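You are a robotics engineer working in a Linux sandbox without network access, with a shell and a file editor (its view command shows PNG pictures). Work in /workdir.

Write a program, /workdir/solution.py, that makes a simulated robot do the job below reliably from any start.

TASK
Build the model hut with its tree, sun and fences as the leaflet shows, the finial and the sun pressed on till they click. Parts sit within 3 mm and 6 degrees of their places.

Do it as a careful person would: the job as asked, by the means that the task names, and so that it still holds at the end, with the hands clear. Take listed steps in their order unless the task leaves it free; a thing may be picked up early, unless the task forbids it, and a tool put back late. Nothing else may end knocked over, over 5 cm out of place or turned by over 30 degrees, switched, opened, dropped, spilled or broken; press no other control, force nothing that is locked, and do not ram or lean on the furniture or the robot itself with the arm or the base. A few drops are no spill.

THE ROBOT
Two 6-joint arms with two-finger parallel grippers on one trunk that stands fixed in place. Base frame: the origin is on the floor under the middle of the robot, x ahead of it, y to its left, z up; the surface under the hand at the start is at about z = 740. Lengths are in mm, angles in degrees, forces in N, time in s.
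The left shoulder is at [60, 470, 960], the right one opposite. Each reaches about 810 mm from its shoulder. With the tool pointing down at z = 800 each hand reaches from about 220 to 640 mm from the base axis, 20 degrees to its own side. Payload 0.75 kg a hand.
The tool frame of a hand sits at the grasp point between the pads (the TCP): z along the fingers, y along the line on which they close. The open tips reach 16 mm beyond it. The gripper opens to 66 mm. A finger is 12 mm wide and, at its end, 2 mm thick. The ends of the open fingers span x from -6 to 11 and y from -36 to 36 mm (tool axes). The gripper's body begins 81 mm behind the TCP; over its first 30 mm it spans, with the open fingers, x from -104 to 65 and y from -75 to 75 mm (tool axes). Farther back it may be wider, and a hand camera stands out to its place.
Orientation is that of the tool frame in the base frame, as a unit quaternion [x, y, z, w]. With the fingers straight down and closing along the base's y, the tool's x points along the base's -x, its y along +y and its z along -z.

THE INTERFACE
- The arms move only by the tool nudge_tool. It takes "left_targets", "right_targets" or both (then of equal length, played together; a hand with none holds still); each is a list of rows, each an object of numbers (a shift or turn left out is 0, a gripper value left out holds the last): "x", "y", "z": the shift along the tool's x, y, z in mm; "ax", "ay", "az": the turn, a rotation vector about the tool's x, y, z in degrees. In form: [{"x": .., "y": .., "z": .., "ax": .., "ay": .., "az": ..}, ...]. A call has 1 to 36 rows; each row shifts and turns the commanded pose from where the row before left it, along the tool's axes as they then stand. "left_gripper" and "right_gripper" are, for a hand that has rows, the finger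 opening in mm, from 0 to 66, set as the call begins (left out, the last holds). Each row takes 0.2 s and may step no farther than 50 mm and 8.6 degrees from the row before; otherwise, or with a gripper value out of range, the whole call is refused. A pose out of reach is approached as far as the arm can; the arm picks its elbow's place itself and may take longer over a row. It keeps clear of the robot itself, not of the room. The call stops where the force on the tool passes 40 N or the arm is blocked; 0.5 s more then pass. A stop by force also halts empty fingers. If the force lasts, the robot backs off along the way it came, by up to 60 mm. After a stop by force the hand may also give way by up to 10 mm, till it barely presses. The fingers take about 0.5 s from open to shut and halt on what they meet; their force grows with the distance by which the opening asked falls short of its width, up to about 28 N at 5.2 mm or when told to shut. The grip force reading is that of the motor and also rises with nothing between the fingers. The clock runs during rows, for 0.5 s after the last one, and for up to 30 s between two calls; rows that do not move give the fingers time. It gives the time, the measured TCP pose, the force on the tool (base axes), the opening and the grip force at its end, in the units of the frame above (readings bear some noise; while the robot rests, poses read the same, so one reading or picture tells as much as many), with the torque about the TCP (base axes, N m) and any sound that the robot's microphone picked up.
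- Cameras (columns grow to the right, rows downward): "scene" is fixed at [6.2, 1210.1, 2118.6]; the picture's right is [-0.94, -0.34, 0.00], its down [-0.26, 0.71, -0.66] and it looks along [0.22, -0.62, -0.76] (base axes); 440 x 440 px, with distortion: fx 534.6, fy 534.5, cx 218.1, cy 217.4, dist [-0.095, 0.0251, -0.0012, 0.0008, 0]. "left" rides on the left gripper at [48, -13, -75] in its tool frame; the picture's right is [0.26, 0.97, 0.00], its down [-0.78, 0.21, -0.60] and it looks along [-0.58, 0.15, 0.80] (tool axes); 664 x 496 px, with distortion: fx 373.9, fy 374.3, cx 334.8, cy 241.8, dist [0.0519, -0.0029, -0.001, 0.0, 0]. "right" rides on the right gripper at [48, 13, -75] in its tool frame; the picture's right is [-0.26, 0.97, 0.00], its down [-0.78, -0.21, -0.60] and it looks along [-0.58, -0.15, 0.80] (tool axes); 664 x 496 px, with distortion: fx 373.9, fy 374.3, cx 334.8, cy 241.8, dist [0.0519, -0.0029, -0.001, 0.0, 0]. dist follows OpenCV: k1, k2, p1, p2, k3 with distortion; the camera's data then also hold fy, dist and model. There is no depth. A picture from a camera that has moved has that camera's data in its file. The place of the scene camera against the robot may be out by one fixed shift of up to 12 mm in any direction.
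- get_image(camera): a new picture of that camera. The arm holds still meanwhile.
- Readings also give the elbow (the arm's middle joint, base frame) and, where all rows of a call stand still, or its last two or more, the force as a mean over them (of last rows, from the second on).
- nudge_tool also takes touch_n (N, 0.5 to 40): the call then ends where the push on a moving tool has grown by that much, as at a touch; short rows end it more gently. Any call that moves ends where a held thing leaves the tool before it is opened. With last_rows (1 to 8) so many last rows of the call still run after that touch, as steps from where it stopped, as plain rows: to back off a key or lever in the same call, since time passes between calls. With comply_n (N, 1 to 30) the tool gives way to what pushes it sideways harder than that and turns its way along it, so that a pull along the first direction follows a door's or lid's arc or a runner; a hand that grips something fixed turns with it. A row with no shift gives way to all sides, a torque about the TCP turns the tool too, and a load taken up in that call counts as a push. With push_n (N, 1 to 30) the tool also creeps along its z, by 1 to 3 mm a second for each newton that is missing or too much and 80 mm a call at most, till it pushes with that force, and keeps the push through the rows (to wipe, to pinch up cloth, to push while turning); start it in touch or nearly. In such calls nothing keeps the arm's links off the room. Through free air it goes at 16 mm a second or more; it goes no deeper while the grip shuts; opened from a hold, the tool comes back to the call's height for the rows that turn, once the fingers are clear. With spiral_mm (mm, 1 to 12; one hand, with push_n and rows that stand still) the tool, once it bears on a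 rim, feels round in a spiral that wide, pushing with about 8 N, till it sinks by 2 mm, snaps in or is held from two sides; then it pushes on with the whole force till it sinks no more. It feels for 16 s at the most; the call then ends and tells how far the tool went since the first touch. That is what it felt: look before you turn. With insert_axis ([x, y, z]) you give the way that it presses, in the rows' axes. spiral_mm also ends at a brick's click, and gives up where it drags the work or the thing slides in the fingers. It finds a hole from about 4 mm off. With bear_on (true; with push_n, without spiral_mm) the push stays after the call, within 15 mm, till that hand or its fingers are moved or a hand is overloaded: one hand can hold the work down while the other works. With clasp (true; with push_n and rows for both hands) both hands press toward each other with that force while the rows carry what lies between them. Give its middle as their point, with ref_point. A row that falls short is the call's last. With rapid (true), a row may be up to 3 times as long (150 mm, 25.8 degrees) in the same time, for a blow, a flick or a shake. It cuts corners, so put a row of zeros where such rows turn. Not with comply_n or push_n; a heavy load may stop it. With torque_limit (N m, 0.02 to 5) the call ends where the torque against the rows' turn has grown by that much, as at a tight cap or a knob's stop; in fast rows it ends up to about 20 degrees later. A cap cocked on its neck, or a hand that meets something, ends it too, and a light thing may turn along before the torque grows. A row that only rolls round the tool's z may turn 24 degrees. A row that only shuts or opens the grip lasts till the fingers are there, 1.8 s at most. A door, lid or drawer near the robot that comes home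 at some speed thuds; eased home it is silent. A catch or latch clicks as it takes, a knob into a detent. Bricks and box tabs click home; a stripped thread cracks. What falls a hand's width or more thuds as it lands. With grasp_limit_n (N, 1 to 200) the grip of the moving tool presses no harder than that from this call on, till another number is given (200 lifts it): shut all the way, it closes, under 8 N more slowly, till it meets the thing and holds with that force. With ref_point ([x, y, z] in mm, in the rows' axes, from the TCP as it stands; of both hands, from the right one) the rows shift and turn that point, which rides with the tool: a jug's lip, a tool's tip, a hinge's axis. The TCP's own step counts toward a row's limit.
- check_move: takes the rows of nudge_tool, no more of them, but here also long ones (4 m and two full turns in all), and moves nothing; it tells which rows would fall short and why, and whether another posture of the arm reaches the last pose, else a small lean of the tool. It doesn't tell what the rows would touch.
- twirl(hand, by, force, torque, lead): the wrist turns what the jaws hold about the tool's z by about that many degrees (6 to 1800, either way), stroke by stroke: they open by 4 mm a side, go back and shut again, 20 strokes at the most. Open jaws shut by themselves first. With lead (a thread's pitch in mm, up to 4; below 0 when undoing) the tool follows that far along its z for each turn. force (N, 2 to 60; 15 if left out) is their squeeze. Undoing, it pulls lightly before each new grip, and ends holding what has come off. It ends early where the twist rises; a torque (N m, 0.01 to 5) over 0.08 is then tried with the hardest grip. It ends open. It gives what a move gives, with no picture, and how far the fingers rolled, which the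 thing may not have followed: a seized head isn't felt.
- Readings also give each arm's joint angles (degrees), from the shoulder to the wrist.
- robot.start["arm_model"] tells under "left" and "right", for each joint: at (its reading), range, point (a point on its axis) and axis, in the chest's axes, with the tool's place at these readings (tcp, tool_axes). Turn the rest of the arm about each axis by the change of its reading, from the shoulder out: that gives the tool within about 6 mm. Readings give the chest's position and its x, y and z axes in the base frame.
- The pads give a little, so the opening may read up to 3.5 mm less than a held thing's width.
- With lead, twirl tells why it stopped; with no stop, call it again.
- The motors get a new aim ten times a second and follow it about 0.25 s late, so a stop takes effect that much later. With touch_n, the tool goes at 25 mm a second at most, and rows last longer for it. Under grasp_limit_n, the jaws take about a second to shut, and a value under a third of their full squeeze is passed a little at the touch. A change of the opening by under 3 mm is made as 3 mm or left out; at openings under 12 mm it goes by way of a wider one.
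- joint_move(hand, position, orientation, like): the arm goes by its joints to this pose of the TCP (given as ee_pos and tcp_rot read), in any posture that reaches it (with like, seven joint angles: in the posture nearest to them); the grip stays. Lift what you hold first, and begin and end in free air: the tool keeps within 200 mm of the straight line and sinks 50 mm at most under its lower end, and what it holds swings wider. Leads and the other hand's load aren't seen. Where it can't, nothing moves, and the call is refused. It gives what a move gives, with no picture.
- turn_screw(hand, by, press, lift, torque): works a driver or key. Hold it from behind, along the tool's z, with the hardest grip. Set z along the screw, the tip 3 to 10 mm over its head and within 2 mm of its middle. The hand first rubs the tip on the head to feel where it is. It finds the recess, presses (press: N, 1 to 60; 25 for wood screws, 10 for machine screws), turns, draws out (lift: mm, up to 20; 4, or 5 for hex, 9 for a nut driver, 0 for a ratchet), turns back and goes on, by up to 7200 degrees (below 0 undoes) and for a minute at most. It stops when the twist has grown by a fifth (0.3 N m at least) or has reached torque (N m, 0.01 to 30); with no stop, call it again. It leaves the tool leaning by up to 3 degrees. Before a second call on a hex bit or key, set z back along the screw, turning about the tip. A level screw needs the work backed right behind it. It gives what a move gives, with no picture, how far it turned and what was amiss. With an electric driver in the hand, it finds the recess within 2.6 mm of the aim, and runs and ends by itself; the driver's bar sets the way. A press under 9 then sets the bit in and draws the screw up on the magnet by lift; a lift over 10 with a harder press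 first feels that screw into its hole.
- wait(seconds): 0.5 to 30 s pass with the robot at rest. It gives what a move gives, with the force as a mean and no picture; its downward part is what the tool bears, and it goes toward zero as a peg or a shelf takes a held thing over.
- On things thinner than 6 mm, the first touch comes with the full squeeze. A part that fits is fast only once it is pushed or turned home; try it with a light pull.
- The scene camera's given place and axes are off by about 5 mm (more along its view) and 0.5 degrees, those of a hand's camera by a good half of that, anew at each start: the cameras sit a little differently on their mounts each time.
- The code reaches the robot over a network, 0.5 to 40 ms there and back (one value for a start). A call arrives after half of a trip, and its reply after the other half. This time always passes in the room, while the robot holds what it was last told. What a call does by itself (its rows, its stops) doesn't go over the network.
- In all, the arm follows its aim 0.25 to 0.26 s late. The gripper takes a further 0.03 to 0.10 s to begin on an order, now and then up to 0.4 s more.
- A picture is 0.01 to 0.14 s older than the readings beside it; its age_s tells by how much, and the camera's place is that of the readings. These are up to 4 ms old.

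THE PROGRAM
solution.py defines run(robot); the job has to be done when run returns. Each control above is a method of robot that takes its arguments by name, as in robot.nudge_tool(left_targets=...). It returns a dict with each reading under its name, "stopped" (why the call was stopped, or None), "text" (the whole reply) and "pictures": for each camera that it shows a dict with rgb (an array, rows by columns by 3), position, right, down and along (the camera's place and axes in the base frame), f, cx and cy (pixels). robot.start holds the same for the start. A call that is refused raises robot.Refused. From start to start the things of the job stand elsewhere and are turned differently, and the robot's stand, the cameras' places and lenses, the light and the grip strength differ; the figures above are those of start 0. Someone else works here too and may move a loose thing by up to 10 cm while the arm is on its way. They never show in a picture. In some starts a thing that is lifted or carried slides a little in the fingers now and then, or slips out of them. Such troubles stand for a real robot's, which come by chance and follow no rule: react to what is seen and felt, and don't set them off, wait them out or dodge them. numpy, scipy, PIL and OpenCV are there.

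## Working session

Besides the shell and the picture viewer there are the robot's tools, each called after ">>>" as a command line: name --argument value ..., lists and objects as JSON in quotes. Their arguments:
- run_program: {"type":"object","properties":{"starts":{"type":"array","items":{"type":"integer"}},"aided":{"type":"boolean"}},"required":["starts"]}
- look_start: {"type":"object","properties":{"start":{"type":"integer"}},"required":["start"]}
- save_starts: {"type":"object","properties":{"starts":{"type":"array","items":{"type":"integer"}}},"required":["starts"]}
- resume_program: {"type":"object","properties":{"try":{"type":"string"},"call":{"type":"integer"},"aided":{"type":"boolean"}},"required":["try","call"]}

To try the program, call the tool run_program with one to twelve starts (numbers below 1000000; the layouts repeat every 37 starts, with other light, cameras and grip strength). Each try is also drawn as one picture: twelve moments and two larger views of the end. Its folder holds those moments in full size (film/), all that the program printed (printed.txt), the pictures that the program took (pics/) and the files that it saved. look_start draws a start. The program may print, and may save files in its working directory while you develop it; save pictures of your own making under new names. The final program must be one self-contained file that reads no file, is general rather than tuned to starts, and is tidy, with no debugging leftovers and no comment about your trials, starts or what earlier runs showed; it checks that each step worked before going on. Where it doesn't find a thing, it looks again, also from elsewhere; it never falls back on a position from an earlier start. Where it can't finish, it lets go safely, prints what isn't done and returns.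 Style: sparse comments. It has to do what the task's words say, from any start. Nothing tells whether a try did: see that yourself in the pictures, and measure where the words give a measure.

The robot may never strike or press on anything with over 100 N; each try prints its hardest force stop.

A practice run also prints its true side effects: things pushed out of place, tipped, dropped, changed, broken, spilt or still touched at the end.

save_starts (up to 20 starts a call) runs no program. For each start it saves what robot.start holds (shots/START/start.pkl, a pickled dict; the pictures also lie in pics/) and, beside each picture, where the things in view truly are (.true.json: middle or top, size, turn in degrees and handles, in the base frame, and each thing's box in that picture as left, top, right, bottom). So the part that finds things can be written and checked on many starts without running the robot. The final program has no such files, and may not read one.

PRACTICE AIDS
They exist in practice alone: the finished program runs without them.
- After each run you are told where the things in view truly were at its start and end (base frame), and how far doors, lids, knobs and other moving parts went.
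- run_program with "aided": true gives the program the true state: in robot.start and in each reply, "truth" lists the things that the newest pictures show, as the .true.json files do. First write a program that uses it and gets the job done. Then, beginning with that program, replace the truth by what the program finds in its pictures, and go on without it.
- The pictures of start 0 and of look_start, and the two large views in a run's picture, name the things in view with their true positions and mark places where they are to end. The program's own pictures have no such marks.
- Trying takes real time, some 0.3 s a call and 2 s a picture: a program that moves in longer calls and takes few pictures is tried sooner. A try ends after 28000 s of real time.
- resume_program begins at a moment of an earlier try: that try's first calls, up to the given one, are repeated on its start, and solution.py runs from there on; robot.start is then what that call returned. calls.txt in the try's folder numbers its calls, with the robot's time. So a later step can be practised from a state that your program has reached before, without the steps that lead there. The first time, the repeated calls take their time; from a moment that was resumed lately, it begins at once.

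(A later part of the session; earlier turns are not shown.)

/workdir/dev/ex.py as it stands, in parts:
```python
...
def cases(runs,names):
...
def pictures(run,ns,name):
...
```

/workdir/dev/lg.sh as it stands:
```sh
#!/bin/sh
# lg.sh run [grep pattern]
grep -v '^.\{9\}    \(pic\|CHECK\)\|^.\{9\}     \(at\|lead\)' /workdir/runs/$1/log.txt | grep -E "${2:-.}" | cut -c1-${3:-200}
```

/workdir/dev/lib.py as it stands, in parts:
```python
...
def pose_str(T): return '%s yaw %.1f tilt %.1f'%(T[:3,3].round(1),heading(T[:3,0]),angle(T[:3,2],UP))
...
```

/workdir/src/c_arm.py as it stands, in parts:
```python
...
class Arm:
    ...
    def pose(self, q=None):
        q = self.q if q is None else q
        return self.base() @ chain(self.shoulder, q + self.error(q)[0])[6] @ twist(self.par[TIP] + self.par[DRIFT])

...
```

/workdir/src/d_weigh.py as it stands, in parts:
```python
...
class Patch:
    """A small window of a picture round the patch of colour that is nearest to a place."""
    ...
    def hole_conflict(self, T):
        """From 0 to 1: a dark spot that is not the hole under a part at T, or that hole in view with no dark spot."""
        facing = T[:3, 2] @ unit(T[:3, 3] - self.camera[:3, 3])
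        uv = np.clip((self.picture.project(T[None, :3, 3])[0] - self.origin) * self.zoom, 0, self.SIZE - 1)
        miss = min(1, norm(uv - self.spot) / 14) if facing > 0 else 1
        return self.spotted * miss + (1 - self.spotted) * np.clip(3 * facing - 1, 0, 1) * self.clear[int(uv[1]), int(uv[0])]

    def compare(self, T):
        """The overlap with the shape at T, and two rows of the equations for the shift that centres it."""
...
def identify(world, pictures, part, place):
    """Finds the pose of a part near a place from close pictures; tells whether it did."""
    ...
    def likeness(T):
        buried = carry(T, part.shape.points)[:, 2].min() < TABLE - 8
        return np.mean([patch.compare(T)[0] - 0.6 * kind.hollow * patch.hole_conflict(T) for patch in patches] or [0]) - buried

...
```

```bash
cd /workdir; cat src/d_weigh.py src/e_site.py src/z_debug.py
```

```text
# ---------------------------------------------------------------- finding loose parts

POCKET = np.array([0.3, 0.3, 0.15, 0.4, 0.4, 1.0])
LOOSE = np.array([2.5, 2.5, 0.2, 0.3, 0.3, 0])
SETTLED = np.array([0.3, 0.3, 0.3, 0.5, 0.5, 1.0])
LOOK_ALIKES = [{'red', 'brown', 'orange', 'yellow'}, {'cream', 'white'}, {'leaf'}, {'blue'}]


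def paint(image, polygons, value, grow=0):
    for polygon in polygons:
        points = np.round(np.clip(polygon, -4000, 4000) * 8).astype(np.int32)
        cv2.fillConvexPoly(image, points, value, shift=3)
        if grow:
            cv2.polylines(image, [points], True, value, grow, shift=3)
    return image


def unexplained(world, picture, part):
    """Where a picture has the part's colour with nothing known to account for it, and where it can tell at all."""
    colour = part.shape.colour
    alike = next(group for group in LOOK_ALIKES if colour in group)
    found, clear = picture.mask(colour).copy(), np.ones_like(picture.mask(colour))
    for shape, T in [(b.shape, b.pose()) for b in world.known() if b.sure and b is not part] + [world.leaflet]:
        if shape.colour in alike or shape is LEAFLET:
            paint(clear, picture.outlines(shape, T), 0, 5)
    for shape, T in picture.fingers():
        paint(clear, picture.outlines(shape, picture.pose() @ T), 0, 3)
    found = cv2.morphologyEx(found & clear, cv2.MORPH_OPEN, np.ones((3, 3), np.uint8))
    return found, clear & (found | (1 - cv2.erode(picture.mask('black'), np.ones((9, 9), np.uint8))))


def ground_height(world, points):
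    return np.max([np.where((np.abs(carry(inv(b.pose()), points)[..., :2]) < b.shape.points.max(0)[:2]).all(-1), b.pose()[2, 3], TABLE)
                   for b in world.boards], 0)


def standing(world, part, place, R=None):
    return frame((*place[:2], ground_height(world, place) - part.shape.points[:, 2].min()), R)


def likely_places(world, pictures, part):
    """Points where the pictures agree on a patch of the part's colour and size."""
    size = np.sort(np.ptp(part.shape.points, axis=0))
    grid = np.mgrid[200:760:4, -780:780:4]
    masks, places = [unexplained(world, p, part) for p in pictures], []
    inner, outer = (max(1, int(w / 8)) * 2 + 1 for w in (0.6 * size[1], 1.3 * size[2] + 16))
    for z in TABLE + size[0] / 2 + np.array([0, 12, 24]):
        P, votes, seen = level(grid.reshape(2, -1).T, z), 0, 0.7
        for picture, (found, clear) in zip(pictures, masks):
            uv = picture.project(P).round().astype(int)
            u, v = np.clip(uv, 0, picture.size - 1).T
            inside = picture.inside(uv, 0)
            votes, seen = votes + found[v, u] * inside, seen + clear[v, u] * inside
        share = (votes / seen).reshape(grid.shape[1:]).astype(np.float32) ** 2
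        score = cv2.blur(share, (inner, inner)) - cv2.blur(share, (outer, outer))
        peaks = np.argwhere((score == cv2.dilate(score, np.ones((9, 9)))) & (score > 0.04))
        places += [(score[i, j], np.r_[grid[:, i, j], z]) for i, j in peaks]
    chosen = []
    for score, place in sorted(places, key=lambda p: -p[0]):
        if all(norm(place - other) > 20 + size[2] / 2 for _, other in chosen):
            chosen.append((score, place))

    def standing_there(place):
        T = standing(world, part, place)
        return np.sort([world.attempt(picture, part, T, LOOSE)[0] for picture in pictures])[-3:].mean()

    return [place for _, place in sorted(chosen[:12], key=lambda c: -c[0] - (part.kind is FINIAL and standing_there(c[1])))[:3]]


def attitudes(kind):
    if kind.turns:
        faces = [np.eye(3), rx(180)] + [rx(90) @ rz(a) for a in (0, 90, 180, 270)]
        return [rz(yaw) @ R for R in faces for yaw in range(0, 360, 12)]
    k = np.arange(260)
    z = 1 - (1 if kind is LARGE_CROWN else 2) * k / 259
    return [swing(UP, axis) for axis in np.c_[np.sqrt(1 - z * z)[:, None] * np.c_[np.cos(2.4 * k), np.sin(2.4 * k)], z]]


class Patch:
    """A small window of a picture round the patch of colour that is nearest to a place."""
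    SIZE = 100

    def __init__(self, world, picture, part, place):
        self.picture, self.shape, self.camera = picture, part.shape, picture.pose()
        found, clear = unexplained(world, picture, part)
        self.range = carry(inv(self.camera), place)[2]
        self.zoom = self.SIZE / (2 * (1.7 * part.shape.radius + 14) * picture.focal[0] / self.range)
        self.origin = picture.project(place[None])[0] - self.SIZE / 2 / self.zoom
        M = np.c_[np.eye(2), -self.origin] * self.zoom
        found, self.clear = (cv2.warpAffine(m, M, (self.SIZE,) * 2) for m in (found, clear))
        count, labels, stats, centres = cv2.connectedComponentsWithStats(found)
        weight = stats[:, 4] * np.exp(-np.square(norm(centres - self.SIZE / 2) / (0.25 * self.SIZE)))
        weight[0] = 0
        self.mask = ((weight > 0.3 * weight.max())[labels]).astype(np.uint8)
        self.centre = np.argwhere(self.mask).mean(0)[::-1] if self.mask.sum() > 20 else None
        self.filled = cv2.drawContours(self.mask.copy(), cv2.findContours(self.mask, cv2.RETR_EXTERNAL, cv2.CHAIN_APPROX_NONE)[0], -1, 1, -1)
        bright = cv2.warpAffine(picture.smooth.max(2), M, (self.SIZE,) * 2) * cv2.erode(self.filled, np.ones((3, 3)))
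        around = cv2.morphologyEx(bright, cv2.MORPH_CLOSE, cv2.getStructuringElement(cv2.MORPH_ELLIPSE, (21, 21)))
        dark = cv2.GaussianBlur((1 - (bright + 5) / (around + 5)) * (bright > 0), (0, 0), 1.3)
        _, darkness, _, self.spot = cv2.minMaxLoc(dark)
        self.spotted = np.clip((darkness - 0.15) / 0.15, 0, 1)

    def hole_conflict(self, T):
        """From 0 to 1: a dark spot that is not the hole under a part at T, or that hole in view with no dark spot."""
        facing = T[:3, 2] @ unit(T[:3, 3] - self.camera[:3, 3])
        uv = np.clip((self.picture.project(T[None, :3, 3])[0] - self.origin) * self.zoom, 0, self.SIZE - 1)
        miss = min(1, norm(uv - self.spot) / 14) if facing > 0 else 1
        return self.spotted * miss + (1 - self.spotted) * np.clip(3 * facing - 1, 0, 1) * self.clear[int(uv[1]), int(uv[0])]

    def compare(self, T):
        """The overlap with the shape at T, and two rows of the equations for the shift that centres it."""
        drawn = paint(np.zeros_like(self.mask), [(P - self.origin) * self.zoom for P in self.picture.outlines(self.shape, T)], 1) & self.clear
        moments = cv2.moments(drawn, True)
        if not moments['m00']:
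            return 0, np.zeros((2, 4))
        overlap = (drawn & self.filled).sum() / (drawn | self.filled).sum()
        miss = (self.centre - np.array([moments['m10'], moments['m01']]) / moments['m00']) / self.zoom
        P = carry(inv(self.camera), carry(T, self.shape.middle))
        rows = np.c_[np.eye(2), -P[:2] / P[2]] @ self.camera[:3, :3].T
        return overlap, np.c_[rows, miss * P[2] / self.picture.focal]


def identify(world, pictures, part, place):
    """Finds the pose of a part near a place from close pictures; tells whether it did."""
    patches = [patch for patch in (Patch(world, p, part, place) for p in pictures) if patch.centre is not None]
    guesses, fits, kind = [], [], part.kind

    def likeness(T):
        buried = carry(T, part.shape.points)[:, 2].min() < TABLE - 8
        return np.mean([patch.compare(T)[0] - 0.6 * kind.hollow * patch.hole_conflict(T) for patch in patches] or [0]) - buried

    def rated(T, sigma, board=None, bonus=0.0):
        saved = world.save()
        world.put(part, T, sigma, board, T if bonus else T @ frame(part.shape.middle))
        for picture in pictures:
            world.align(picture, [part])
        support = [marks.support(p, part.shape.colour) for p in pictures for _, marks, _ in world.sightings(p, [part])]
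        support, state, fitted = np.mean(support) if len(support) > 1 else 0, world.save(), part.pose()
        world.restore(saved)
        return support + likeness(fitted) + bonus * min(1, 2.5 - abs(fitted - T)[2, 3]), support, state, fitted

    if part.T is not None and norm(part.middle() - place) < 15:
        fits.append(rated(part.pose(), 2 * SETTLED, part.parent))
    for R in attitudes(kind) if len(patches) > 1 else ():
        T = frame(place - R @ part.shape.middle, R)
        for _ in range(2 if guesses else 4):
            rows = np.vstack([patch.compare(T)[1] for patch in patches])
            T[:3, 3] += np.linalg.solve(rows[:, :3].T @ rows[:, :3] + 0.01 * np.eye(3), rows[:, :3].T @ rows[:, 3])
        place = carry(T, part.shape.middle) if not guesses else place
        guesses.append((likeness(T), T))
    guesses.sort(key=lambda g: -g[0])
    fits += [rated(T, (3, 3, 3, 7, 7, 7 * bool(kind.turns))) for score, T in guesses[:12 if kind.turns else 4] if score > 0.35]
    if not fits:
        return False
    T = max(fits, key=lambda fit: fit[0])[3]
    middle = carry(T, part.shape.middle)
    fits.append(rated(standing(world, part, middle, swing(T[:3, 2], UP) @ T[:3, :3]), LOOSE + (0, 0, 1, 0, 0, 5 * bool(kind.turns)), None, 0.08))
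    fits += [rated(T, 2 * POCKET, board, 0.16) for T, board in world.homes(part)
             if norm(carry(T, part.shape.middle) - middle) < max(25, part.shape.radius)]
    _, support, state, _ = max(fits, key=lambda fit: fit[0])
    if support >= kind.seen:
        world.restore(state)
    return support >= kind.seen


# ---------------------------------------------------------------- where to build

def wrist_places(k):
    """Where the wrist can be, in the lawn's frame, while a part goes into seat k, and what each of these grasps costs."""
    seat, rows = SEATS[k], []
    built = [(s.kind.shape, inv(s.T)) for s in SEATS[:k + 1]]
    for grasp in grasps(seat.kind):
        hand = hand_balls(min(66, grasp.width + 8))
        for spin in seat.kind.spins if grasp.cost < 3 else ():
            T = seat.T @ spin @ grasp.tool
            balls = moved(T, hand)
            if balls[:, 2].min() > 3 and all(shape.distance(moved(back, balls), 2) > 1.2 for shape, back in built):
                rows.append((*carry(raised(T, seat.depth + 20), (0, 0, -HAND_LENGTH)), grasp.cost))
    return np.array(rows)


def site_costs(world, sites):
    """How awkward the building is with the lawn at each x, y and yaw."""
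    total = np.zeros(len(sites))
    c, s = np.cos(sites[:, 2:] * DEG), np.sin(sites[:, 2:] * DEG)
    for k, seat in enumerate(SEATS):
        x, y, z, grasp_cost = wrist_places(k).T
        tray = next(entry[1] for entry in PACKING if entry[0] is seat.kind)
        passing = {POST: 4, FENCE: 2.5, TRUNK: 2.5, POLE: 5}.get(seat.kind, 12 if seat.kind.turns else 1.2)
        costs = []
        for arm in world.arms:
            reach = np.sqrt((sites[:, :1] + c * x - s * y - arm.shoulder[0]) ** 2 + (sites[:, 1:2] + s * x + c * y - arm.shoulder[1]) ** 2
                            + (world.lawn.T[2, 3] + z - arm.shoulder[2]) ** 2)
            cost = grasp_cost + np.square(np.maximum(0, reach - 540) / 35) + 15 * (reach > STRETCH - 6)
            costs.append(cost.min(1) + passing * (arm.side != tray))
        total += np.min(costs, 0)
    return total


def slide_poses(start, goal):
    way = untwist(inv(start) @ goal)
    n = int(max(norm(way[:3]) / 12, norm(way[3:]) / 4)) + 1
    return [blend(start, goal, k / n) for k in range(n + 1)]


def slide_length(start, goal):
    return norm(untwist(inv(start) @ goal) * (1, 1, 0, 0, 0, 2))


def choose_site(world):
    """The pose to slide the lawn to."""
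    start = world.lawn.pose()
    shifts = np.mgrid[-200:21:10, -140:141:10, -45:46:7.5].reshape(3, -1).T
    sites = shifts + (*start[:2, 3], heading(start[:3, 0]))
    front = min(carry(tray.pose(), tray.shape.points)[:, 0].min() for tray in world.trays.values())
    front = min(front - 40, carry(start, LAWN.shape.points)[:, 0].min() - 1)
    kept = sites[:, 0] - np.abs(150 * np.cos(sites[:, 2] * DEG)) - np.abs(100 * np.sin(sites[:, 2] * DEG)) > front
    shifts, sites = shifts[kept], sites[kept]
    costs = site_costs(world, sites) + norm(shifts[:, :2]) / 100 + np.abs(shifts[:, 2]) / 15 + shifts.any(1)
    corners = rect(300, 200)
    rim = np.vstack([np.linspace(a, b, 20) for a, b in zip(corners, np.roll(corners, 1, 0))])
    rim = level(np.vstack([level(rim, z) for z in (-20, -10, 0)]), 0)
    obstacles = Obstacles(world, world.arms[0], [world.lawn], floor=0, alone=True)
    need = min(14, obstacles.gap(moved(start, rim)) - 1)
    for k in np.argsort(costs):
        goal = frame((*sites[k, :2], start[2, 3]), rz(sites[k, 2]))
        if all(obstacles.gap(moved(T, rim)) > need for T in slide_poses(goal, start)):
            return goal
    return start


def lawn_grip(world, goal):
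    """The arm, its pose in the lawn's frame with a finger in each of two sockets, and how far it can slide the lawn."""
    poses, options = slide_poses(world.lawn.pose(), goal), []
    for arm in world.arms:
        obstacles = Obstacles(world, arm, [world.lawn], alone=True)
        for rib, spin, lean in itertools.product(range(0, 360, 90), (90, -90), range(-24, 25, 8)):
            tool = frame((*HUT, -3), rz(rib)) @ frame((0, 42, 0), rz(spin) @ ry(-lean) @ DOWN) @ frame((-2.7, 0, 4 - FINGER_TIP))
            strains = []
            for T in [raised(poses[0], 40)] + poses:
                strains.append(strain(arm, T @ tool))
                if strains[-1] > 4 or obstacles.gap(moved(T @ tool, hand_balls(66))) < 8:
                    strains.pop()
                    break
            if len(strains) > min(3, len(poses)):
                cost = max(strains) + (lean / 16) ** 2 + 10 * (len(poses) + 1 - len(strains)) / len(poses)
                options.append((cost, arm, tool, poses[len(strains) - 2]))
    return min(options, key=lambda o: o[0])[1:] if options else None


# ---------------------------------------------------------------- passing parts on

def resting_poses(world, part, arms):
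    """Upright poses on level places with room for a part, within easy reach of these arms."""
    kind, cloud = part.kind, part.shape.cloud[:, :3]
    front = min(carry(tray.pose(), tray.shape.points)[:, 0].min() for tray in world.trays.values())
    grid = np.mgrid[front + 10:600:10, -480:481:10].reshape(2, -1).T
    cost = np.max([np.abs(norm(grid - arm.shoulder[:2]) - 420) for arm in arms], 0)
    bottom = cloud[:, 2].min()
    foot = cloud[(cloud[:, 2] < bottom + 0.1) & (norm(cloud[:, :2]) < (40 if kind.turns else 28))]
    rims = LAWN.shape.edges[LAWN.shape.edges[:, 12] == RIM]
    holes = [carry(world.lawn.pose(), np.vstack(np.linspace(rims[:, :3], rims[:, 3:6], 6)))] * bool(kind.turns or norm(foot[:, :2]).max() < 15)
    holes += [carry(world.trays[tray].pose() @ frame(at, rz(yaw)), other.shape.cloud[other.shape.cloud[:, 2] < 1, :3])
              for other, tray, at, yaw in PACKING if at[2] or other is LARGE_ROOF]
    holes = cKDTree(np.vstack(holes)[:, :2])
    foot, body = (np.vstack([P + step for step in level(circle(r, n=8), 0)]) for P, r in ((foot, 16 if kind is SUN else 7), (part.shape.points, 14)))
    obstacles = Obstacles(world, arms[0], [part, *world.boards], floor=0, alone=True)
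    yaws = range(0, 180, 45) if kind.turns == 2 else (0, 45) if kind.turns else (0,)
    poses = []
    for place, yaw in itertools.product(grid[np.argsort(cost)], yaws):
        T = frame((*place, 0), rz(yaw))
        if any(norm(untwist(inv(T) @ other) * (1, 1, 0, 0, 0, 1)) < 35 for other in poses):
            continue
        ground = ground_height(world, carry(T, foot)).min()
        T = raised(T, ground - bottom)
        if (ground_height(world, carry(T, body)).max() == ground and holes.query(carry(T, foot)[:, :2])[0].min() > 5
                and obstacles.gap(moved(T, part.shape.cloud)) > 16):
            poses.append(T)
            if len(poses) == 16 + 6 * len(yaws):
                break
    return poses


def cradle_poses(world, part):
    """Poses of a round part laid on its side in the mouth of an empty pocket."""
    height, _, width = part.kind.holds[0]
    others = Obstacles(world, world.arms[0], [part, *world.boards], floor=0, alone=True)
    poses = []
    for kind, tray, at, _ in PACKING:
        mouth = world.trays[tray].pose() @ frame((*at[:2], math.sqrt(width ** 2 / 4 - 100)))
        if kind in (POST, TRUNK) and others.gap(np.array([[*mouth[:3, 3], width / 2]])) > 8 and norm(mouth[:3, 3] - part.middle()) > 30:
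            step = 90 if kind is POST and part.kind is not SUN else 45
            poses += [mouth @ turn(rz(yaw) @ ry(92)) @ frame((0, 0, -height)) for yaw in range(0, 360, step)]
    return poses


def plan_leg(world, part, goal, depth, rested=0):
    """The next move of a part: to the goal itself, or to a rest from which it gets there better."""
    start = part.pose()
    tilt = angle(start[:3, 2], UP)
    best = None if part.kind is SUN and tilt > 5 else plan_move(world, part, start, goal, depth)
    least = best.cost if best else np.inf
    detour = 2.5 + 3 * rested + 10 * (part.shape.colour == 'yellow')
    if least < detour + 3:
        return best
    ends = [plan_move(world, part, T, T, depth) for T in (goal, start)]
    if ends[0] is None:
        return None
    routes = [(rest, goal, depth) for rest in resting_poses(world, part, [end.arm for end in ends if end])]
    if tilt > 45 and part.kind in (SUN, SMALL_CROWN):
        cradles = [(rest, frame(rest[:3, 3]), 0) for rest in cradle_poses(world, part)]
        routes = cradles if tilt > 125 else routes + cradles
    for k, (rest, end, depth) in enumerate(routes):
        if k >= 3 and least < detour + 4 + k / 2:
            break
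        first = plan_move(world, part, start, rest)
        second = first and first.cost + detour < least and plan_move(world, part, rest, end, depth)
        if second and max(first.cost, second.cost) + detour < least:
            best, least = first, max(first.cost, second.cost) + detour
    return best


import pickle, time, os, traceback, functools
np.set_printoptions(precision=2, suppress=True, linewidth=220)
LOG = open('log.txt', 'w', buffering=1); T0 = time.time(); COUNT = [0, 0]
def log(*a): print('%4d %4.0f' % (COUNT[1], time.time() - T0), *a, file=LOG)
def dump(w):
    ix = lambda p: None if p is None else ('a', w.arms.index(p)) if isinstance(p, Arm) else ('b', w.bodies.index(p))
    return dict(arms=[{k: (ix(v) if k == 'held' else {a: b for a, b in v.items() if a != 'pictures'} if k == 'reply' else v.copy() if hasattr(v, 'copy') else v) for k, v in vars(a).items() if k not in ('robot', 'other')} for a in w.arms],
                bodies=[(ix(b.parent), b.T, (b in w.filled.values(), b.sure)) for b in w.bodies], filled={SEATS.index(s): w.bodies.index(p) for s, p in w.filled.items()}, cov=w.cov.copy(), leaflet=w.leaflet and w.leaflet[1])
def undump(w, d):
    ix = lambda p: None if p is None else (w.arms if p[0] == 'a' else w.bodies)[p[1]]
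    for a, v in zip(w.arms, d['arms']): vars(a).update(v); a.held = ix(v['held']); a.par = a.par.copy()
    for b, (p, T, placed) in zip(w.bodies, d['bodies']): b.parent, b.T, (_, b.sure) = ix(p), T, placed or (False, False)
    w.filled = {SEATS[k]: w.bodies[i] for k, i in d.get('filled', {}).items()}
    w.cov = d['cov'].copy()
    if d['leaflet'] is not None: w.leaflet = (LEAFLET, d['leaflet'])
class Counting:
    def __init__(s, robot): s.r, s.start, s.Refused = robot, robot.start, robot.Refused
    def __getattr__(s, name):
        def call(**k):
            r = getattr(s.r, name)(**k); COUNT[1] += 1
            if name == 'get_image': s.image = r
            if name != 'get_image' and (r.get('stopped') or any(w in r['text'] for w in ('out of reach', 'click', 'thud', 'ound', 'crack'))):
                log('REPLY', r.get('stopped'), [l for l in r['text'].split('\n') if not l.startswith(('left_', 'right_', 'chest', 't:'))])
            return r
        return call
os.makedirs('dbg', exist_ok=True)
_picture = Surveyor.picture
def picture(self, arm):
    p = _picture(self, arm); COUNT[0] += 1; p.n = COUNT[0]
    data = dict(self.robot.image['pictures'][arm.side]); data['rgb'] = cv2.imencode('.png', data['rgb'])[1]
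    d = dump(self.world); d['cov'] = d['cov'].astype(np.float32)
    pickle.dump(dict(side=arm.side, data=data, state=d), open('dbg/%03d.pkl' % p.n, 'wb'))
    return p
Surveyor.picture = picture
def save_fit(w, p):
    if hasattr(p, 'n'): pickle.dump([(b.pose() if b.T is not None else None) for b in w.bodies] + [p.pose(), p.arm.eye()], open('dbg/%03d.fit' % p.n, 'wb'))
def short(name): return ''.join(w[0] for w in name.split()) if ' ' in name else name[:3]
_update = World.update
def update(self, p, bodies):
    r = _update(self, p, bodies); save_fit(self, p)
    log('   pic', getattr(p, 'n', 0), p.arm.side[0], ' '.join('%s:%.0f' % (short(b.kind.name), 100 * v) for b, v in r.items()))
    return r
World.update = update
def after(cls, name, note):
    f = getattr(cls, name)
    def g(self, *a, **k):
        r = f(self, *a, **k); note(self, r, *a, **k); return r
    setattr(cls, name, g)
def before(cls, name, note):
    f = getattr(cls, name)
    def g(self, *a, **k):
        note(self, *a, **k); return f(self, *a, **k)
    setattr(cls, name, g)
def pose_text(T): return '%s yaw %.0f tilt %.1f' % (T[:3, 3].round(1), heading(T[:3, 0]), angle(T[:3, 2], UP))
def rel(self, seat, part, nominal=False):
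    T = inv(self.lawn.pose() @ seat.T if nominal else self.world.seat_pose(seat)) @ part.pose(); yaw = heading(T[:3, 0]); k = part.kind.turns
    return untwist(T @ turn(rz(-round(yaw * k / 360) * 360 / k if k else -yaw)))
after(Surveyor, 'refit', lambda s, r, pics, *a, **k: [save_fit(s.world, p) for p in pics])
before(Handler, 'take', lambda s, part, g: log('TAKE', part.kind.name, g.arm.side, 'cost %.1f' % g.cost, 'lean %.0f' % angle(g.tool[:3, 2], -UP), carry(g.tool, PAD), g.width, g.open_start, g.open_end, 'from', pose_text(part.pose()), 'to', g.goal[:3, 3].round(), 'pic', COUNT[0] + 1))
after(Handler, 'take', lambda s, r, part, g: log(' held', g.arm.gap, untwist(part.T @ g.tool)))
after(Handler, 'set_down', lambda s, r, *a: log(' set down'))
before(Handler, 'put_away', lambda s, arm: log('PUT AWAY', arm.held.kind.name))
before(Handler, 'slide_lawn', lambda s, goal: log('SLIDE', pose_text(s.lawn.pose()), 'to', pose_text(goal)))
after(Handler, 'slide_lawn', lambda s, r, goal: log(' slid', pose_text(s.lawn.pose())))
before(Surveyor, 'survey', lambda s: log('SURVEY', s.rounds + 1, 'pic', COUNT[0] + 1))
after(Surveyor, 'examine', lambda s, r, part, place: log('EXAMINE', part.kind.name, r, place.round(), pose_text(part.pose()) if part.T is not None else None, 'pic', COUNT[0]))
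SEAT = [None]
def _seen(s, r, arm, pictures=(), others=()):
    seat = SEAT[0]
    if pictures: log(' sight %.2f' % r, 'hold', untwist(turn(DOWN) @ arm.held.T)[:3], 'rel', rel(s, seat, arm.held), 'seat', (inv(s.lawn.pose() @ seat.T) @ s.world.seat_pose(seat))[:3, 3], 'pic', COUNT[0])
    elif r < 0.6: log(' weak hold %.2f' % r, 'pic', COUNT[0])
after(Handler, 'see_held', _seen)
before(Fitter, 'mate', lambda s, arm, seat, g: SEAT.__setitem__(0, seat))
after(Fitter, 'enter', lambda s, r, arm, seat, e: log(' ENTER', short(seat.kind.name), r, e.way, e.tilt, rel(s, seat, arm.held)))
before(Fitter, 'press', lambda s, arm, T, f: log(' PRESS', arm.side, 'lean %.0f' % angle(T[:3, 2], -UP), f))
after(Fitter, 'lock', lambda s, r, seat: log('LOCK', r))
after(Fitter, 'gauge', lambda s, r, arm, part, seat: log('GAUGE', seat.kind.name, '%.2f' % r, rel(s, seat, part), 'misfit %.2f' % part.misfit(s.lawn.pose() @ seat.T), 'pic', COUNT[0]))
after(Builder, 'inspect', lambda s, r: log('INSPECT', ' '.join('%s:%.2f' % (short(seat.kind.name), p.misfit(s.lawn.pose() @ seat.T)) for seat, p in s.world.filled.items())))
before(Builder, 'fill', lambda s, seat: checkpoint(s, 'seat%d' % SEATS.index(seat)))
before(Builder, 'lock', lambda s, seat: checkpoint(s, 'lock%d' % SEATS.index(seat)))
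_build = Builder.build
def build(self):
    try: _build(self)
    except Exception as e:
        where = ' < '.join(f.name for f in traceback.extract_tb(e.__traceback__)[::-1] if f.name not in ('g', 'build'))
        log('TROUBLE', e, '|', where if isinstance(e, Trouble) else traceback.format_exc(), 'pic', COUNT[0]); checkpoint(self, 'trouble%d' % self.rounds); raise
Builder.build = build
TRACE = [None]
_enter = Fitter.enter
def enter(self, arm, seat, e):
    TRACE[0] = (self, seat)
    try: return _enter(self, arm, seat, e)
    finally: TRACE[0] = None
Fitter.enter = enter
def traced(arm, r, poses, **k):
    if TRACE[0] and arm.held:
        s, seat = TRACE[0]; S = inv(s.world.seat_pose(seat)); log('    at', rel(s, seat, arm.held), 'err', carry(S, arm.held.pose()[:3, 3]) - carry(S, (poses[-1] @ arm.held.T)[:3, 3]), 'F', arm.reply[arm.side + '_force'])
    elif 'lead' in k and np.any(k['lead']): log('    lead', k['lead'], 'err', arm.pose()[:3, 3] - poses[-1][:3, 3], 'F', arm.reply.get(arm.side + '_mean force'), arm.reply[arm.side + '_force'], arm.gap)
after(Arm, 'trace', traced)
SERVO = open('servo.pkl', 'ab', buffering=0)
_follow = Arm.follow
def follow(arm, path, lead=None, **k):
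    q0, side0, m = arm.q, arm.band_side.copy(), arm.band_middle.copy()
    r = _follow(arm, path, lead, **k)
    pickle.dump(dict(call=COUNT[1], arm=arm.side, q0=q0, side0=side0, side=arm.band_side.copy(), m=m, path=np.array(path), lead=lead, q=arm.q, aim=solve(arm.shoulder, arm.command), done=r, rest=k.get('rest', 0), held=arm.held and arm.held.kind.name, F=arm.reply[arm.side + '_force']), SERVO)
    return r
Arm.follow = follow
def checkpoint(self, name):
    d = dump(self.world); d['job'] = dict(rounds=self.rounds, lawn_moves=self.lawn_moves); d['locked'] = [SEATS.index(s) for s in self.locked]
    pickle.dump(d, open('dbg/%d.state' % COUNT[1], 'wb')); log('   CHECKPOINT', name, 'call', COUNT[1])
def resumed(robot, run, call, skip=True):
    c = Counting(robot); d = pickle.load(open('/workdir/runs/%s/dbg/%d.state' % (run, call), 'rb'))
    c.start = pickle.load(open('/workdir/shots/0/start.pkl', 'rb')); h = Builder(c); c.start = robot.start
    COUNT[1] = call; undump(h.world, d); vars(h).update(d.get('job', dict(rounds=1, lawn_moves=5))); h.locked = {SEATS[k]: True for k in d.get('locked', [11])}
    for a in h.arms: a.note(robot.start)
    if skip: h.survey = lambda f=h.survey, n=[]: f() if n else n.append(1)
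    return h
_run = run
def run(robot): _run(Counting(robot))
def go_on(h):
    globals()['Builder'] = lambda robot: h
    _run(h.robot)
```

View /workdir/v/a.png

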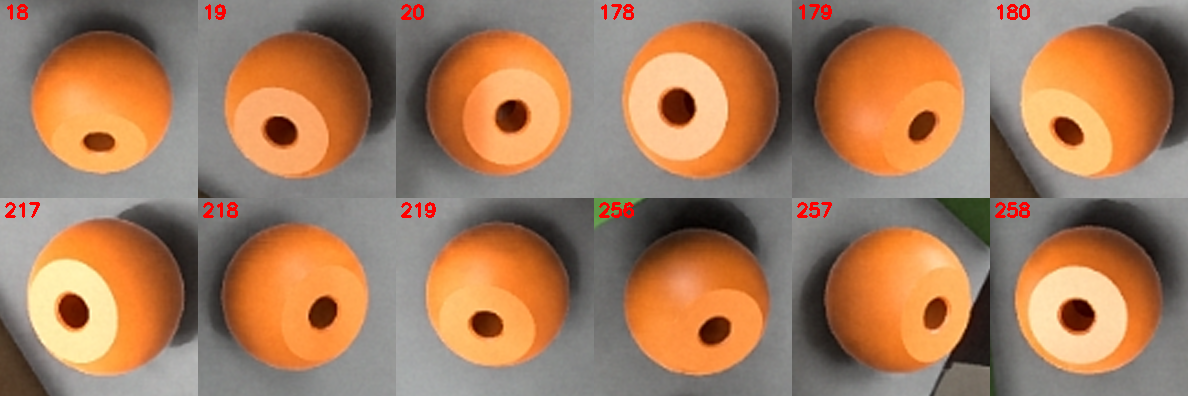

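```bash
cd /workdir; cat dev/ex.py; cat dev/q2.py; cat dev/lib.py; cat dev/sub.py; cat dev/b.sh; dev/lg.sh 026_start7 'EXAMINE|TAKE sun|TROUBLE|PUT' 200
```

```text
from lib import *
import re
def cases(runs,names):
    out=[]
    for run in runs:
        last=[]
        for l in open(f'/workdir/runs/{run}/log.txt'):
            m=re.search(r'   pic (\d+)',l)
            if m: last.append(int(m.group(1)))
            m=re.search(r'EXAMINE (.*?) (True|False) \[(.*?)\]',l)
            if m and m.group(1) in names:
                ns=[n for n in sorted(set(last))[-3:] if n>prev] if out and out[-1][0]==run else sorted(set(last))[-3:]
                out.append((run,ns,m.group(1),np.array(m.group(3).split(),float)))
            if m: prev=last[-1]
    return out
def pictures(run,ns,name):
    try: w,_=load(run,ns[-1]+1,False)
    except Exception: w,_=load(run,ns[-1],False)
    pics=[]
    for n in ns:
        d=pickle.load(open(f'/workdir/runs/{run}/dbg/{n:03d}.pkl','rb')); d['data']['rgb']=cv2.imdecode(d['data']['rgb'],1)
        pics.append(Picture(w.arms[d['side']=='right'],d['data']))
    part=[b for b in w.parts if b.kind.name==name][0]; part.sure=False
    for a in w.arms: a.held=None
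    return w,pics,part
def crop(w,p,part,at,half=50,sc=1.6,bodies=()):
    u,v=p.project(at[None])[0]; im=cv2.copyMakeBorder(overlay(w,p,bodies,sc),600,600,600,600,0); a,c=int(600+(v-half)*sc),int(600+(u-half)*sc)
    return im[a:a+int(2*half*sc),c:c+int(2*half*sc)].copy()
if __name__=='__main__':
    ims=[]
    for k,(run,ns,name,place) in enumerate(cases(sys.argv[2].split(','),sys.argv[1].split(','))):
        w,pics,part=pictures(run,ns,name)
        dk=[Patch(w,p,part,place).spotted for p in pics]
        r=identify(w,pics,part,place)
        print(k,run,ns,name,r,part.middle().round(1) if r else '','tilt %.0f'%angle(part.pose()[:3,2],UP) if r else '',np.round(dk,2),flush=True)
        row=[crop(w,p,part,part.middle() if r else place,bodies=[part] if r else []) for p in pics]; row+=[row[0]*0]*(3-len(row)); cv2.putText(row[0],str(k),(4,18),0,.6,(0,0,255),2); ims+=row
    mont(ims,9,'v/a.png')
from lib import *
def state(run,name):
    w=load(run,1,False)[0]; undump(w,pickle.load(open(f'/workdir/runs/{run}/dbg/{name}.state','rb'))); return w
if __name__=='__main__':
  for run,c in (('022_start1',308),('022_start2',366)):
    w=state(run,c)
    for arm in w.arms:
        O=Obstacles(w,arm,[None],floor=TABLE+45); q=arm.joints(frame((300,470*arm.sign,1060),DOWN))
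        print(arm.side,arm.q,arm.pose()[:3,3],O.gap(arm.balls()),Obstacles(w,arm,alone=True).gap(arm.balls()),q)
        print([round(O.gap(arm.balls(x)),1) for x in np.linspace(arm.q,q,12)])
        try: print(np.array(route(w,arm,q,66)))
        except Trouble as e: print(e)
import sys,pickle,glob,time,os; sys.path.insert(0,'/workdir/dev')
from mont import mont
for f in sorted(glob.glob('/workdir/src/[a-s]_*.py')): exec(compile(open(f).read(),f,'exec'))
np.set_printoptions(precision=2,suppress=True,linewidth=200)
class Fake:
    def __init__(s,start): s.start=start
def overlay(w,pic,bodies=None,scale=1,crop=None):
    im=cv2.resize(pic.rgb[:,:,::-1],None,fx=scale,fy=scale,interpolation=cv2.INTER_CUBIC)
    for b in (w.known() if bodies is None else bodies):
        for u,v in (w.marks(pic,b,w.screens(pic,w.known())).uv+.5)*scale-.5: cv2.circle(im,(int(round(u*4)),int(round(v*4))),3,(255,0,255),-1,cv2.LINE_AA,2)
    return im if crop is None else im[crop[1]*scale:crop[3]*scale,crop[0]*scale:crop[2]*scale]
def names(sup): return ' '.join('%s:%.2f'%(b.kind.name,v) for b,v in sup.items())
def pose_str(T): return '%s yaw %.1f tilt %.1f'%(T[:3,3].round(1),heading(T[:3,0]),angle(T[:3,2],UP))
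_z=open('/workdir/src/z_debug.py').read()
exec(_z[_z.index('def dump'):_z.index('class Counting')])
def load(run,n,fit=True):
    d=pickle.load(open(f'/workdir/runs/{run}/dbg/{n:03d}.pkl','rb'))
    if d['data']['rgb'].ndim<3: d['data']['rgb']=cv2.imdecode(d['data']['rgb'],1)
    st={**d['state']['arms'][0]['reply'],'pictures':{'left':d['data'],'right':d['data']}}
    w=World(Fake(st)); undump(w,d['state']); w.cov=w.cov.astype(float); arm=w.arms[d['side']=='right']; p=Picture(arm,d['data'])
    f=f'/workdir/runs/{run}/dbg/{n:03d}.fit'
    if fit and os.path.exists(f):
        F=pickle.load(open(f,'rb'))
        for b,T in zip(w.bodies,F): b.parent,b.T=None,T
        p.pose=lambda: F[-2]
    return w,p
def sub(p,a,b):
    p='/workdir/src/'+p; s=open(p).read(); assert s.count(a)==1,(p,s.count(a),a); open(p,'w').write(s.replace(a,b))
def between(p,a,b,new):
    p='/workdir/src/'+p; s=open(p).read(); i=s.index(a); j=s.index(b,i) if b else len(s); open(p,'w').write(s[:i]+new+s[j:])
#!/bin/sh
cd /workdir; cat src/[a-s]_*.py src/z_debug.py src/$1 > solution.py; python -m py_compile solution.py && echo built
  30   95 EXAMINE small roof True [ 368. -408.  781.] [ 359.1 -422.2  756.7] yaw 1 tilt 18.9 pic 14
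  36  121 EXAMINE small crown True [ 648. -432.  766.] [ 653.7 -436.7  739.9] yaw 0 tilt 0.0 pic 17
  43  148 EXAMINE sun True [440. 552. 767.] [446.2 553.3 770.4] yaw 175 tilt 164.9 pic 20
 391  730 TROUBLE the medium roof slipped out of the fingers | checked < take < fill pic 88
 421  791 EXAMINE medium roof True [ 388. -224.  771.] [ 379.7 -235.3  757.8] yaw -0 tilt 0.2 pic 102
 429  803 TROUBLE the medium roof slipped out of the fingers | checked < take < fill pic 103
 457  865 EXAMINE medium roof True [ 400. -232.  771.] [ 379.3 -231.8  757.9] yaw 0 tilt 0.1 pic 116
 464  880 TROUBLE the medium roof slipped out of the fingers | checked < take < fill pic 117
 494  943 EXAMINE medium roof True [ 400. -220.  759.] [ 380.8 -227.5  757.7] yaw -0 tilt 0.1 pic 131
 711 1327 EXAMINE sun True [442. 554. 755.] [441.5 554.1 743.6] yaw -1 tilt 0.0 pic 180
 711 1327 TAKE sun left cost 1.3 lean 0 [ 0.   0.  13.3] 34 50 50 from [441.5 554.1 743.6] yaw -1 tilt 0.0 to [446. 136. 894.] pic 181
 848 1532 TROUBLE the sun does not go in | mate < fill pic 202
 850 1537 PUT AWAY sun
 890 1604 EXAMINE sun True [442. 552. 759.] [442.2 552.  743.6] yaw 15 tilt 0.0 pic 219
 890 1604 TAKE sun left cost 1.3 lean 0 [ 0.   0.  13.3] 34 50 50 from [442.2 552.  743.6] yaw 15 tilt 0.0 to [447. 135. 895.] pic 220
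1029 1795 TROUBLE the sun does not go in | mate < fill pic 241
1031 1799 PUT AWAY sun
1070 1877 EXAMINE sun True [304. 198. 758.] [300.2 199.6 770. ] yaw -165 tilt 163.7 pic 258
1070 1889 TAKE sun left cost 8.5 lean 140 [ 0.   0.  13.3] 34 44 50 from [300.2 199.6 770. ] yaw -165 tilt 163.7 to [359. 272. 772.] pic 259
1093 1928 EXAMINE sun True [368. 284. 771.] [359.3 271.9 772.7] yaw -39 tilt 96.9 pic 265
1093 1936 TAKE sun left cost 7.8 lean 60 [-4.33  0.   15.8 ] 34 50 50 from [359.3 271.9 772.7] yaw -39 tilt 96.9 to [511. 470. 758.] pic 266
1116 1975 EXAMINE sun True [514. 470. 773.] [513.8 469.7 757.7] yaw 1 tilt 0.0 pic 272
1116 1975 TAKE sun left cost 1.5 lean 0 [ 0.   0.  13.3] 34 50 50 from [513.8 469.7 757.7] yaw 1 tilt 0.0 to [447. 136. 894.] pic 273
```

```bash
cd /workdir; sed -n 108,175p src/d_vision.py
```

```text
        return np.where((score.max(1) > 0) & marks.outline & marks.painted, offsets[score.argmax(1)], np.nan)

    def colour_shift(self, marks, colour, reach):
        """The same by the one shift of all marks that best puts the colour inside them."""
        used = marks.outline & marks.painted
        if used.sum() < 8:
            return np.full(marks.count, np.nan)
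        uv, normal = (v[used][::1 + used.sum() // 120] for v in (marks.uv, marks.normal))
        depth = np.clip(0.07 * np.sqrt(np.abs(np.linalg.eigvalsh(np.cov(uv.T))[0])), 1.5, 7)
        soft = cv2.GaussianBlur(self.mask(colour).astype(np.float32), (0, 0), depth * 0.7)
        steps = np.linspace(-reach, reach, 2 * int(reach / max(2, depth / 2)) + 1)
        shifts = np.array(list(itertools.product(steps, steps)))
        inner, outer = (cv2.remap(soft, ((uv + k * normal)[None] + shifts[:, None]).astype(np.float32), None, cv2.INTER_LINEAR,
                                  borderMode=cv2.BORDER_REPLICATE) for k in (-depth, depth))
        score = (inner - outer).mean(1) * np.exp(-0.3 * (norm(shifts) / reach) ** 2)
        return marks.normal @ shifts[score.argmax()] if score.max() > 0.1 else np.full(marks.count, np.nan)


class Marks:
    """Points along the edges of a shape that a picture should show; T takes the shape into the camera's frame."""

    def __init__(self, picture, shape, T, screens, floor=-np.inf, spacing=4):
        E = shape.edges
        to_eye = unit(inv(T)[:3, 3] - E[:, :3])
        f1, f2 = (to_eye * E[:, 6:9]).sum(1), (to_eye * E[:, 9:12]).sum(1)
        outline = ((f1 > 0) != (f2 > 0)) & (E[:, 12] != RIM)
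        shown = np.where(E[:, 12] == RIM, f1 > 0.15, outline | ((E[:, 12] == CREASE) & (f1 > 0)))
        e = np.flatnonzero(shown & (E[:, :3] @ T[2, :3] + T[2, 3] > 15) & (E[:, 3:6] @ T[2, :3] + T[2, 3] > 15))
        length = np.minimum(norm(picture.pixels(carry(T, E[e, :3])) - picture.pixels(carry(T, E[e, 3:6]))), 600) + 1e-9
        total = np.r_[0, np.cumsum(length)]
        at = np.arange(spacing / 2, total[-1], spacing)
        k = np.searchsorted(total, at) - 1
        share, e, length = (at - total[k]) / length[k], e[k], length[k]
        local = E[e, :3] + share[:, None] * (E[e, 3:6] - E[e, :3])
        both = E[e, 6:9] + E[e, 9:12]
        grazing = unit(np.cross(E[e, 3:6] - E[e, :3], inv(T)[:3, 3] - local))
        outward = np.where(outline[e, None], grazing * np.sign((grazing * both).sum(1, keepdims=True)), unit(both))
        rounding = shape.bevel * (E[e, 12:13] == CREASE)
        local = local + rounding * (outward - 2 * both / np.maximum((both * both).sum(1, keepdims=True), 0.5))
        P = carry(T, local)
        uv = picture.pixels(P)
        keep = picture.inside(uv) & (local[:, 2] > floor) & ((length < 12) | (np.minimum(share, 1 - share) * length > 1.5))
        for screen, S in screens:
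            if keep.any():
                back = inv(S)
                keep[keep] = ~screen.hides(back[:3, 3], carry(back, P[keep]))
        e, P, self.local, self.uv = e[keep], P[keep], local[keep], uv[keep]
        self.edge, self.share, self.scale = e, share[keep], picture.focal[0] / P[:, 2]
        self.kind, self.outline, self.painted = E[e, 12], outline[e], E[e, 13] > 0
        self.blur = np.where(self.outline | (self.kind == RIM), 0.08, 0.1 + 0.45 * shape.bevel) * self.scale
        gradient = np.stack([(picture.pixels(P + 0.01 * T[:3, k]) - self.uv) / 0.01 for k in range(3)], 2)
        along = unit(np.einsum('nij,nj->ni', gradient, E[e, 3:6] - E[e, :3]))
        normal = np.c_[along[:, 1], -along[:, 0]]
        outward = np.where((self.kind == RIM)[:, None], E[e, 9:12], E[e, 6:9] + E[e, 9:12])
        self.normal = normal * np.where(np.einsum('ni,nij,nj->n', normal, gradient, outward) < 0, -1, 1)[:, None]
        pull = np.einsum('ni,nij->nj', self.normal, gradient)
        self.rows = np.c_[pull, np.cross(self.local, pull) * DEG]
        self.count = len(e)
        self.alone = np.ones(len(e), bool)

    def support(self, picture, colour):
        """How well the picture bears the marks out, from 0 to 1."""
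        hit = np.abs(picture.sharp_edges(self, 3)) < np.maximum(1, 0.25 * self.scale + self.blur)
        inner, outer = ((self.uv + k * self.normal).round().astype(int).T[::-1] for k in (-2.5, 2.5))
        weight = np.where(self.outline | (self.kind == RIM), 1, 0.3) * np.where(self.alone, 1, 0.2)
        weight = weight * np.where(picture.mask('black')[tuple(outer)] & self.outline, 0.4, 1)
        paint = picture.mask(TINTED.get(colour, colour))[tuple(inner)][self.outline & self.painted]
        return np.average(hit, weights=weight) * (min(1, 0.3 + 1.4 * paint.mean()) if len(paint) > 8 else 1)
```

```bash
cd /workdir; cat > dev/ex2.py <<'E'
from ex import *
src=open('/workdir/src/d_weigh.py').read()
src=src.replace("        return support + likeness(fitted) +","        print('    ', pose_str(fitted), 'sup %.2f like %.2f'%(support,likeness(fitted)), 'ov', np.round([p.compare(fitted)[0] for p in patches],2), 'conf', np.round([p.hole_conflict(fitted) for p in patches],2), 'bonus', bonus)\n        return support + likeness(fitted) +")
exec(src)
for k,(run,ns,name,place) in enumerate(cases(sys.argv[2].split(','),sys.argv[1].split(','))):
    w,pics,part=pictures(run,ns,name)
    print(k,run,ns,name,place,'prior',pose_str(part.pose()) if part.T is not None else None,[ (round(P.spotted,2),P.spot) for P in [Patch(w,p,part,place) for p in pics]])
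    r=identify(w,pics,part,place)
    print('  ->',r,pose_str(part.pose()))
E
python dev/ex2.py sun 026_start7 2>&1 | head -70
```

```text
0 026_start7 [18, 19, 20] sun [440. 552. 767.] prior [446.2 553.3 770.4] yaw 174.6 tilt 164.9 [(np.float64(1.0), (49, 57)), (np.float64(1.0), (55, 54)), (np.float64(1.0), (45, 52))]
     [446.3 553.4 770.4] yaw 174.3 tilt 164.9 sup 0.91 like 0.86 ov [0.89 0.91 0.93] conf [0.07 0.08 0.11] bonus 0.0
     [446.3 553.4 770.4] yaw 109.7 tilt 165.0 sup 0.90 like 0.86 ov [0.9  0.92 0.93] conf [0.07 0.07 0.11] bonus 0.0
     [449.1 555.3 769.7] yaw 174.4 tilt 153.2 sup 0.76 like 0.76 ov [0.9  0.91 0.92] conf [0.24 0.19 0.31] bonus 0.0
     [449.7 550.6 768.6] yaw 130.3 tilt 145.1 sup 0.77 like 0.73 ov [0.9  0.91 0.92] conf [0.32 0.32 0.28] bonus 0.0
     [446.4 553.3 770.4] yaw -144.3 tilt 165.1 sup 0.90 like 0.86 ov [0.9  0.91 0.93] conf [0.08 0.07 0.11] bonus 0.0
     [442.7 554.3 743.8] yaw -23.2 tilt 0.0 sup 1.00 like 0.31 ov [0.9  0.91 0.93] conf [1. 1. 1.] bonus 0.08
  -> True [446.3 553.4 770.4] yaw 174.3 tilt 164.9
1 026_start7 [178, 179, 180] sun [442. 554. 755.] prior [441.5 554.1 743.6] yaw 14.3 tilt 0.0 [(np.float64(0.0), (57, 52)), (np.float64(1.0), (59, 56)), (np.float64(0.0), (53, 62))]
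     [441.6 554.1 743.6] yaw 14.5 tilt 0.0 sup 1.00 like 0.48 ov [0.5  0.92 0.63] conf [0. 1. 0.] bonus 0.0
     [438.9 546.  767.2] yaw -42.6 tilt 139.7 sup 0.73 like 0.50 ov [0.51 0.92 0.64] conf [0.26 0.69 0.  ] bonus 0.0
     [441.  544.4 766. ] yaw -17.5 tilt 132.8 sup 0.75 like 0.47 ov [0.51 0.91 0.66] conf [0.33 0.78 0.  ] bonus 0.0
     [437.2 548.5 768.2] yaw -70.8 tilt 147.2 sup 0.72 like 0.51 ov [0.51 0.92 0.63] conf [0.2  0.6  0.07] bonus 0.0
     [439.  545.8 767.1] yaw -53.2 tilt 138.9 sup 0.73 like 0.50 ov [0.5  0.91 0.64] conf [0.24 0.71 0.  ] bonus 0.0
     [441.5 554.1 743.5] yaw 14.5 tilt 0.0 sup 1.00 like 0.48 ov [0.51 0.91 0.63] conf [0. 1. 0.] bonus 0.08
  -> True [441.6 554.1 743.6] yaw 14.5 tilt 0.0
2 026_start7 [217, 218, 219] sun [442. 552. 759.] prior [442.2 552.  743.6] yaw 15.0 tilt 0.0 [(np.float64(0.0), (63, 42)), (np.float64(1.0), (56, 53)), (np.float64(1.0), (47, 56))]
     [442.2 552.  743.6] yaw 15.1 tilt 0.0 sup 1.00 like 0.39 ov [0.54 0.92 0.91] conf [0. 1. 1.] bonus 0.0
     [443.9 545.4 768.5] yaw 27.4 tilt 149.2 sup 0.70 like 0.59 ov [0.54 0.92 0.9 ] conf [0.04 0.48 0.51] bonus 0.0
     [440.6 547.3 769.3] yaw -34.2 tilt 157.8 sup 0.75 like 0.57 ov [0.54 0.92 0.9 ] conf [0.46 0.34 0.31] bonus 0.0
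     [442.4 548.  769.6] yaw 4.9 tilt 162.3 sup 0.75 like 0.56 ov [0.54 0.92 0.91] conf [0.64 0.23 0.26] bonus 0.0
     [438.3 546.5 768.5] yaw -70.8 tilt 149.4 sup 0.73 like 0.56 ov [0.54 0.92 0.91] conf [0.17 0.51 0.46] bonus 0.0
     [442.2 552.  743.5] yaw 15.1 tilt 0.0 sup 1.00 like 0.39 ov [0.54 0.92 0.91] conf [0. 1. 1.] bonus 0.08
  -> True [442.2 552.  743.6] yaw 15.1 tilt 0.0
3 026_start7 [256, 257, 258] sun [304. 198. 758.] prior [300.2 199.6 770. ] yaw -164.9 tilt 163.7 [(np.float64(1.0), (54, 57)), (np.float64(1.0), (59, 53)), (np.float64(1.0), (49, 52))]
     [300.2 199.6 770. ] yaw -164.1 tilt 163.8 sup 0.88 like 0.82 ov [0.9  0.89 0.9 ] conf [0.1  0.1  0.16] bonus 0.0
     [300.1 199.6 770. ] yaw -164.9 tilt 163.7 sup 0.88 like 0.82 ov [0.9  0.89 0.9 ] conf [0.11 0.11 0.16] bonus 0.0
     [300.6 200.  770.3] yaw -74.5 tilt 165.5 sup 0.85 like 0.82 ov [0.9 0.9 0.9] conf [0.12 0.1  0.18] bonus 0.0
     [302.2 195.8 770.3] yaw -59.2 tilt 166.8 sup 0.74 like 0.70 ov [0.9 0.9 0.9] conf [0.23 0.29 0.47] bonus 0.0
     [304.5 201.7 770.3] yaw 23.4 tilt 165.6 sup 0.74 like 0.70 ov [0.9 0.9 0.9] conf [0.33 0.24 0.44] bonus 0.0
     [303.7 198.4 743.9] yaw -48.7 tilt 0.0 sup 0.99 like 0.30 ov [0.9  0.89 0.9 ] conf [1. 1. 1.] bonus 0.08
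  -> True [300.1 199.6 770. ] yaw -164.9 tilt 163.7
4 026_start7 [263, 264, 265] sun [368. 284. 771.] prior [359.3 271.9 772.7] yaw -174.9 tilt 96.9 [(np.float64(0.51), (59, 37)), (np.float64(0.0), (66, 51)), (np.float64(1.0), (43, 42))]
     [359.3 271.9 772.7] yaw -175.2 tilt 97.0 sup 0.96 like 0.87 ov [0.97 0.78 0.95] conf [0.06 0.   0.07] bonus 0.0
     [359.3 272.  772.6] yaw -41.7 tilt 97.0 sup 0.95 like 0.87 ov [0.97 0.78 0.95] conf [0.06 0.   0.07] bonus 0.0
     [359.3 271.9 772.6] yaw -39.5 tilt 96.9 sup 0.97 like 0.87 ov [0.97 0.78 0.95] conf [0.06 0.   0.07] bonus 0.0
     [359.3 271.9 772.6] yaw -40.0 tilt 97.0 sup 0.95 like 0.87 ov [0.97 0.78 0.95] conf [0.06 0.   0.07] bonus 0.0
     [358.6 272.3 772. ] yaw -44.2 tilt 94.0 sup 0.93 like 0.86 ov [0.97 0.78 0.96] conf [0.08 0.   0.15] bonus 0.0
     [367.2 282.5 757.7] yaw -13.9 tilt 0.0 sup 0.95 like 0.59 ov [0.95 0.78 0.95] conf [0.51 0.   1.  ] bonus 0.08
  -> True [359.3 271.9 772.6] yaw -39.5 tilt 96.9
5 026_start7 [270, 271, 272] sun [514. 470. 773.] prior [513.8 469.7 757.7] yaw 1.5 tilt 0.0 [(np.float64(0.0), (65, 44)), (np.float64(0.0), (39, 40)), (np.float64(0.0), (47, 35))]
     [513.8 469.7 757.7] yaw 1.3 tilt 0.0 sup 0.99 like 0.93 ov [0.86 0.97 0.96] conf [0. 0. 0.] bonus 0.0
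     [513.  483.1 770.1] yaw 2.5 tilt 86.3 sup 0.91 like 0.90 ov [0.86 0.97 0.96] conf [0.15 0.   0.  ] bonus 0.0
     [520.1 471.8 759.5] yaw -2.6 tilt 30.1 sup 0.95 like 0.93 ov [0.86 0.97 0.97] conf [0. 0. 0.] bonus 0.0
     [511.8 467.3 758. ] yaw -0.8 tilt 13.4 sup 0.98 like 0.93 ov [0.86 0.97 0.96] conf [0. 0. 0.] bonus 0.0
     [505.  477.1 764.1] yaw 19.1 tilt 58.8 sup 0.99 like 0.93 ov [0.86 0.96 0.97] conf [0. 0. 0.] bonus 0.0
     [513.8 469.7 757.7] yaw 1.3 tilt 0.0 sup 0.99 like 0.93 ov [0.86 0.97 0.96] conf [0. 0. 0.] bonus 0.08
  -> True [513.8 469.7 757.7] yaw 1.3 tilt 0.0
```

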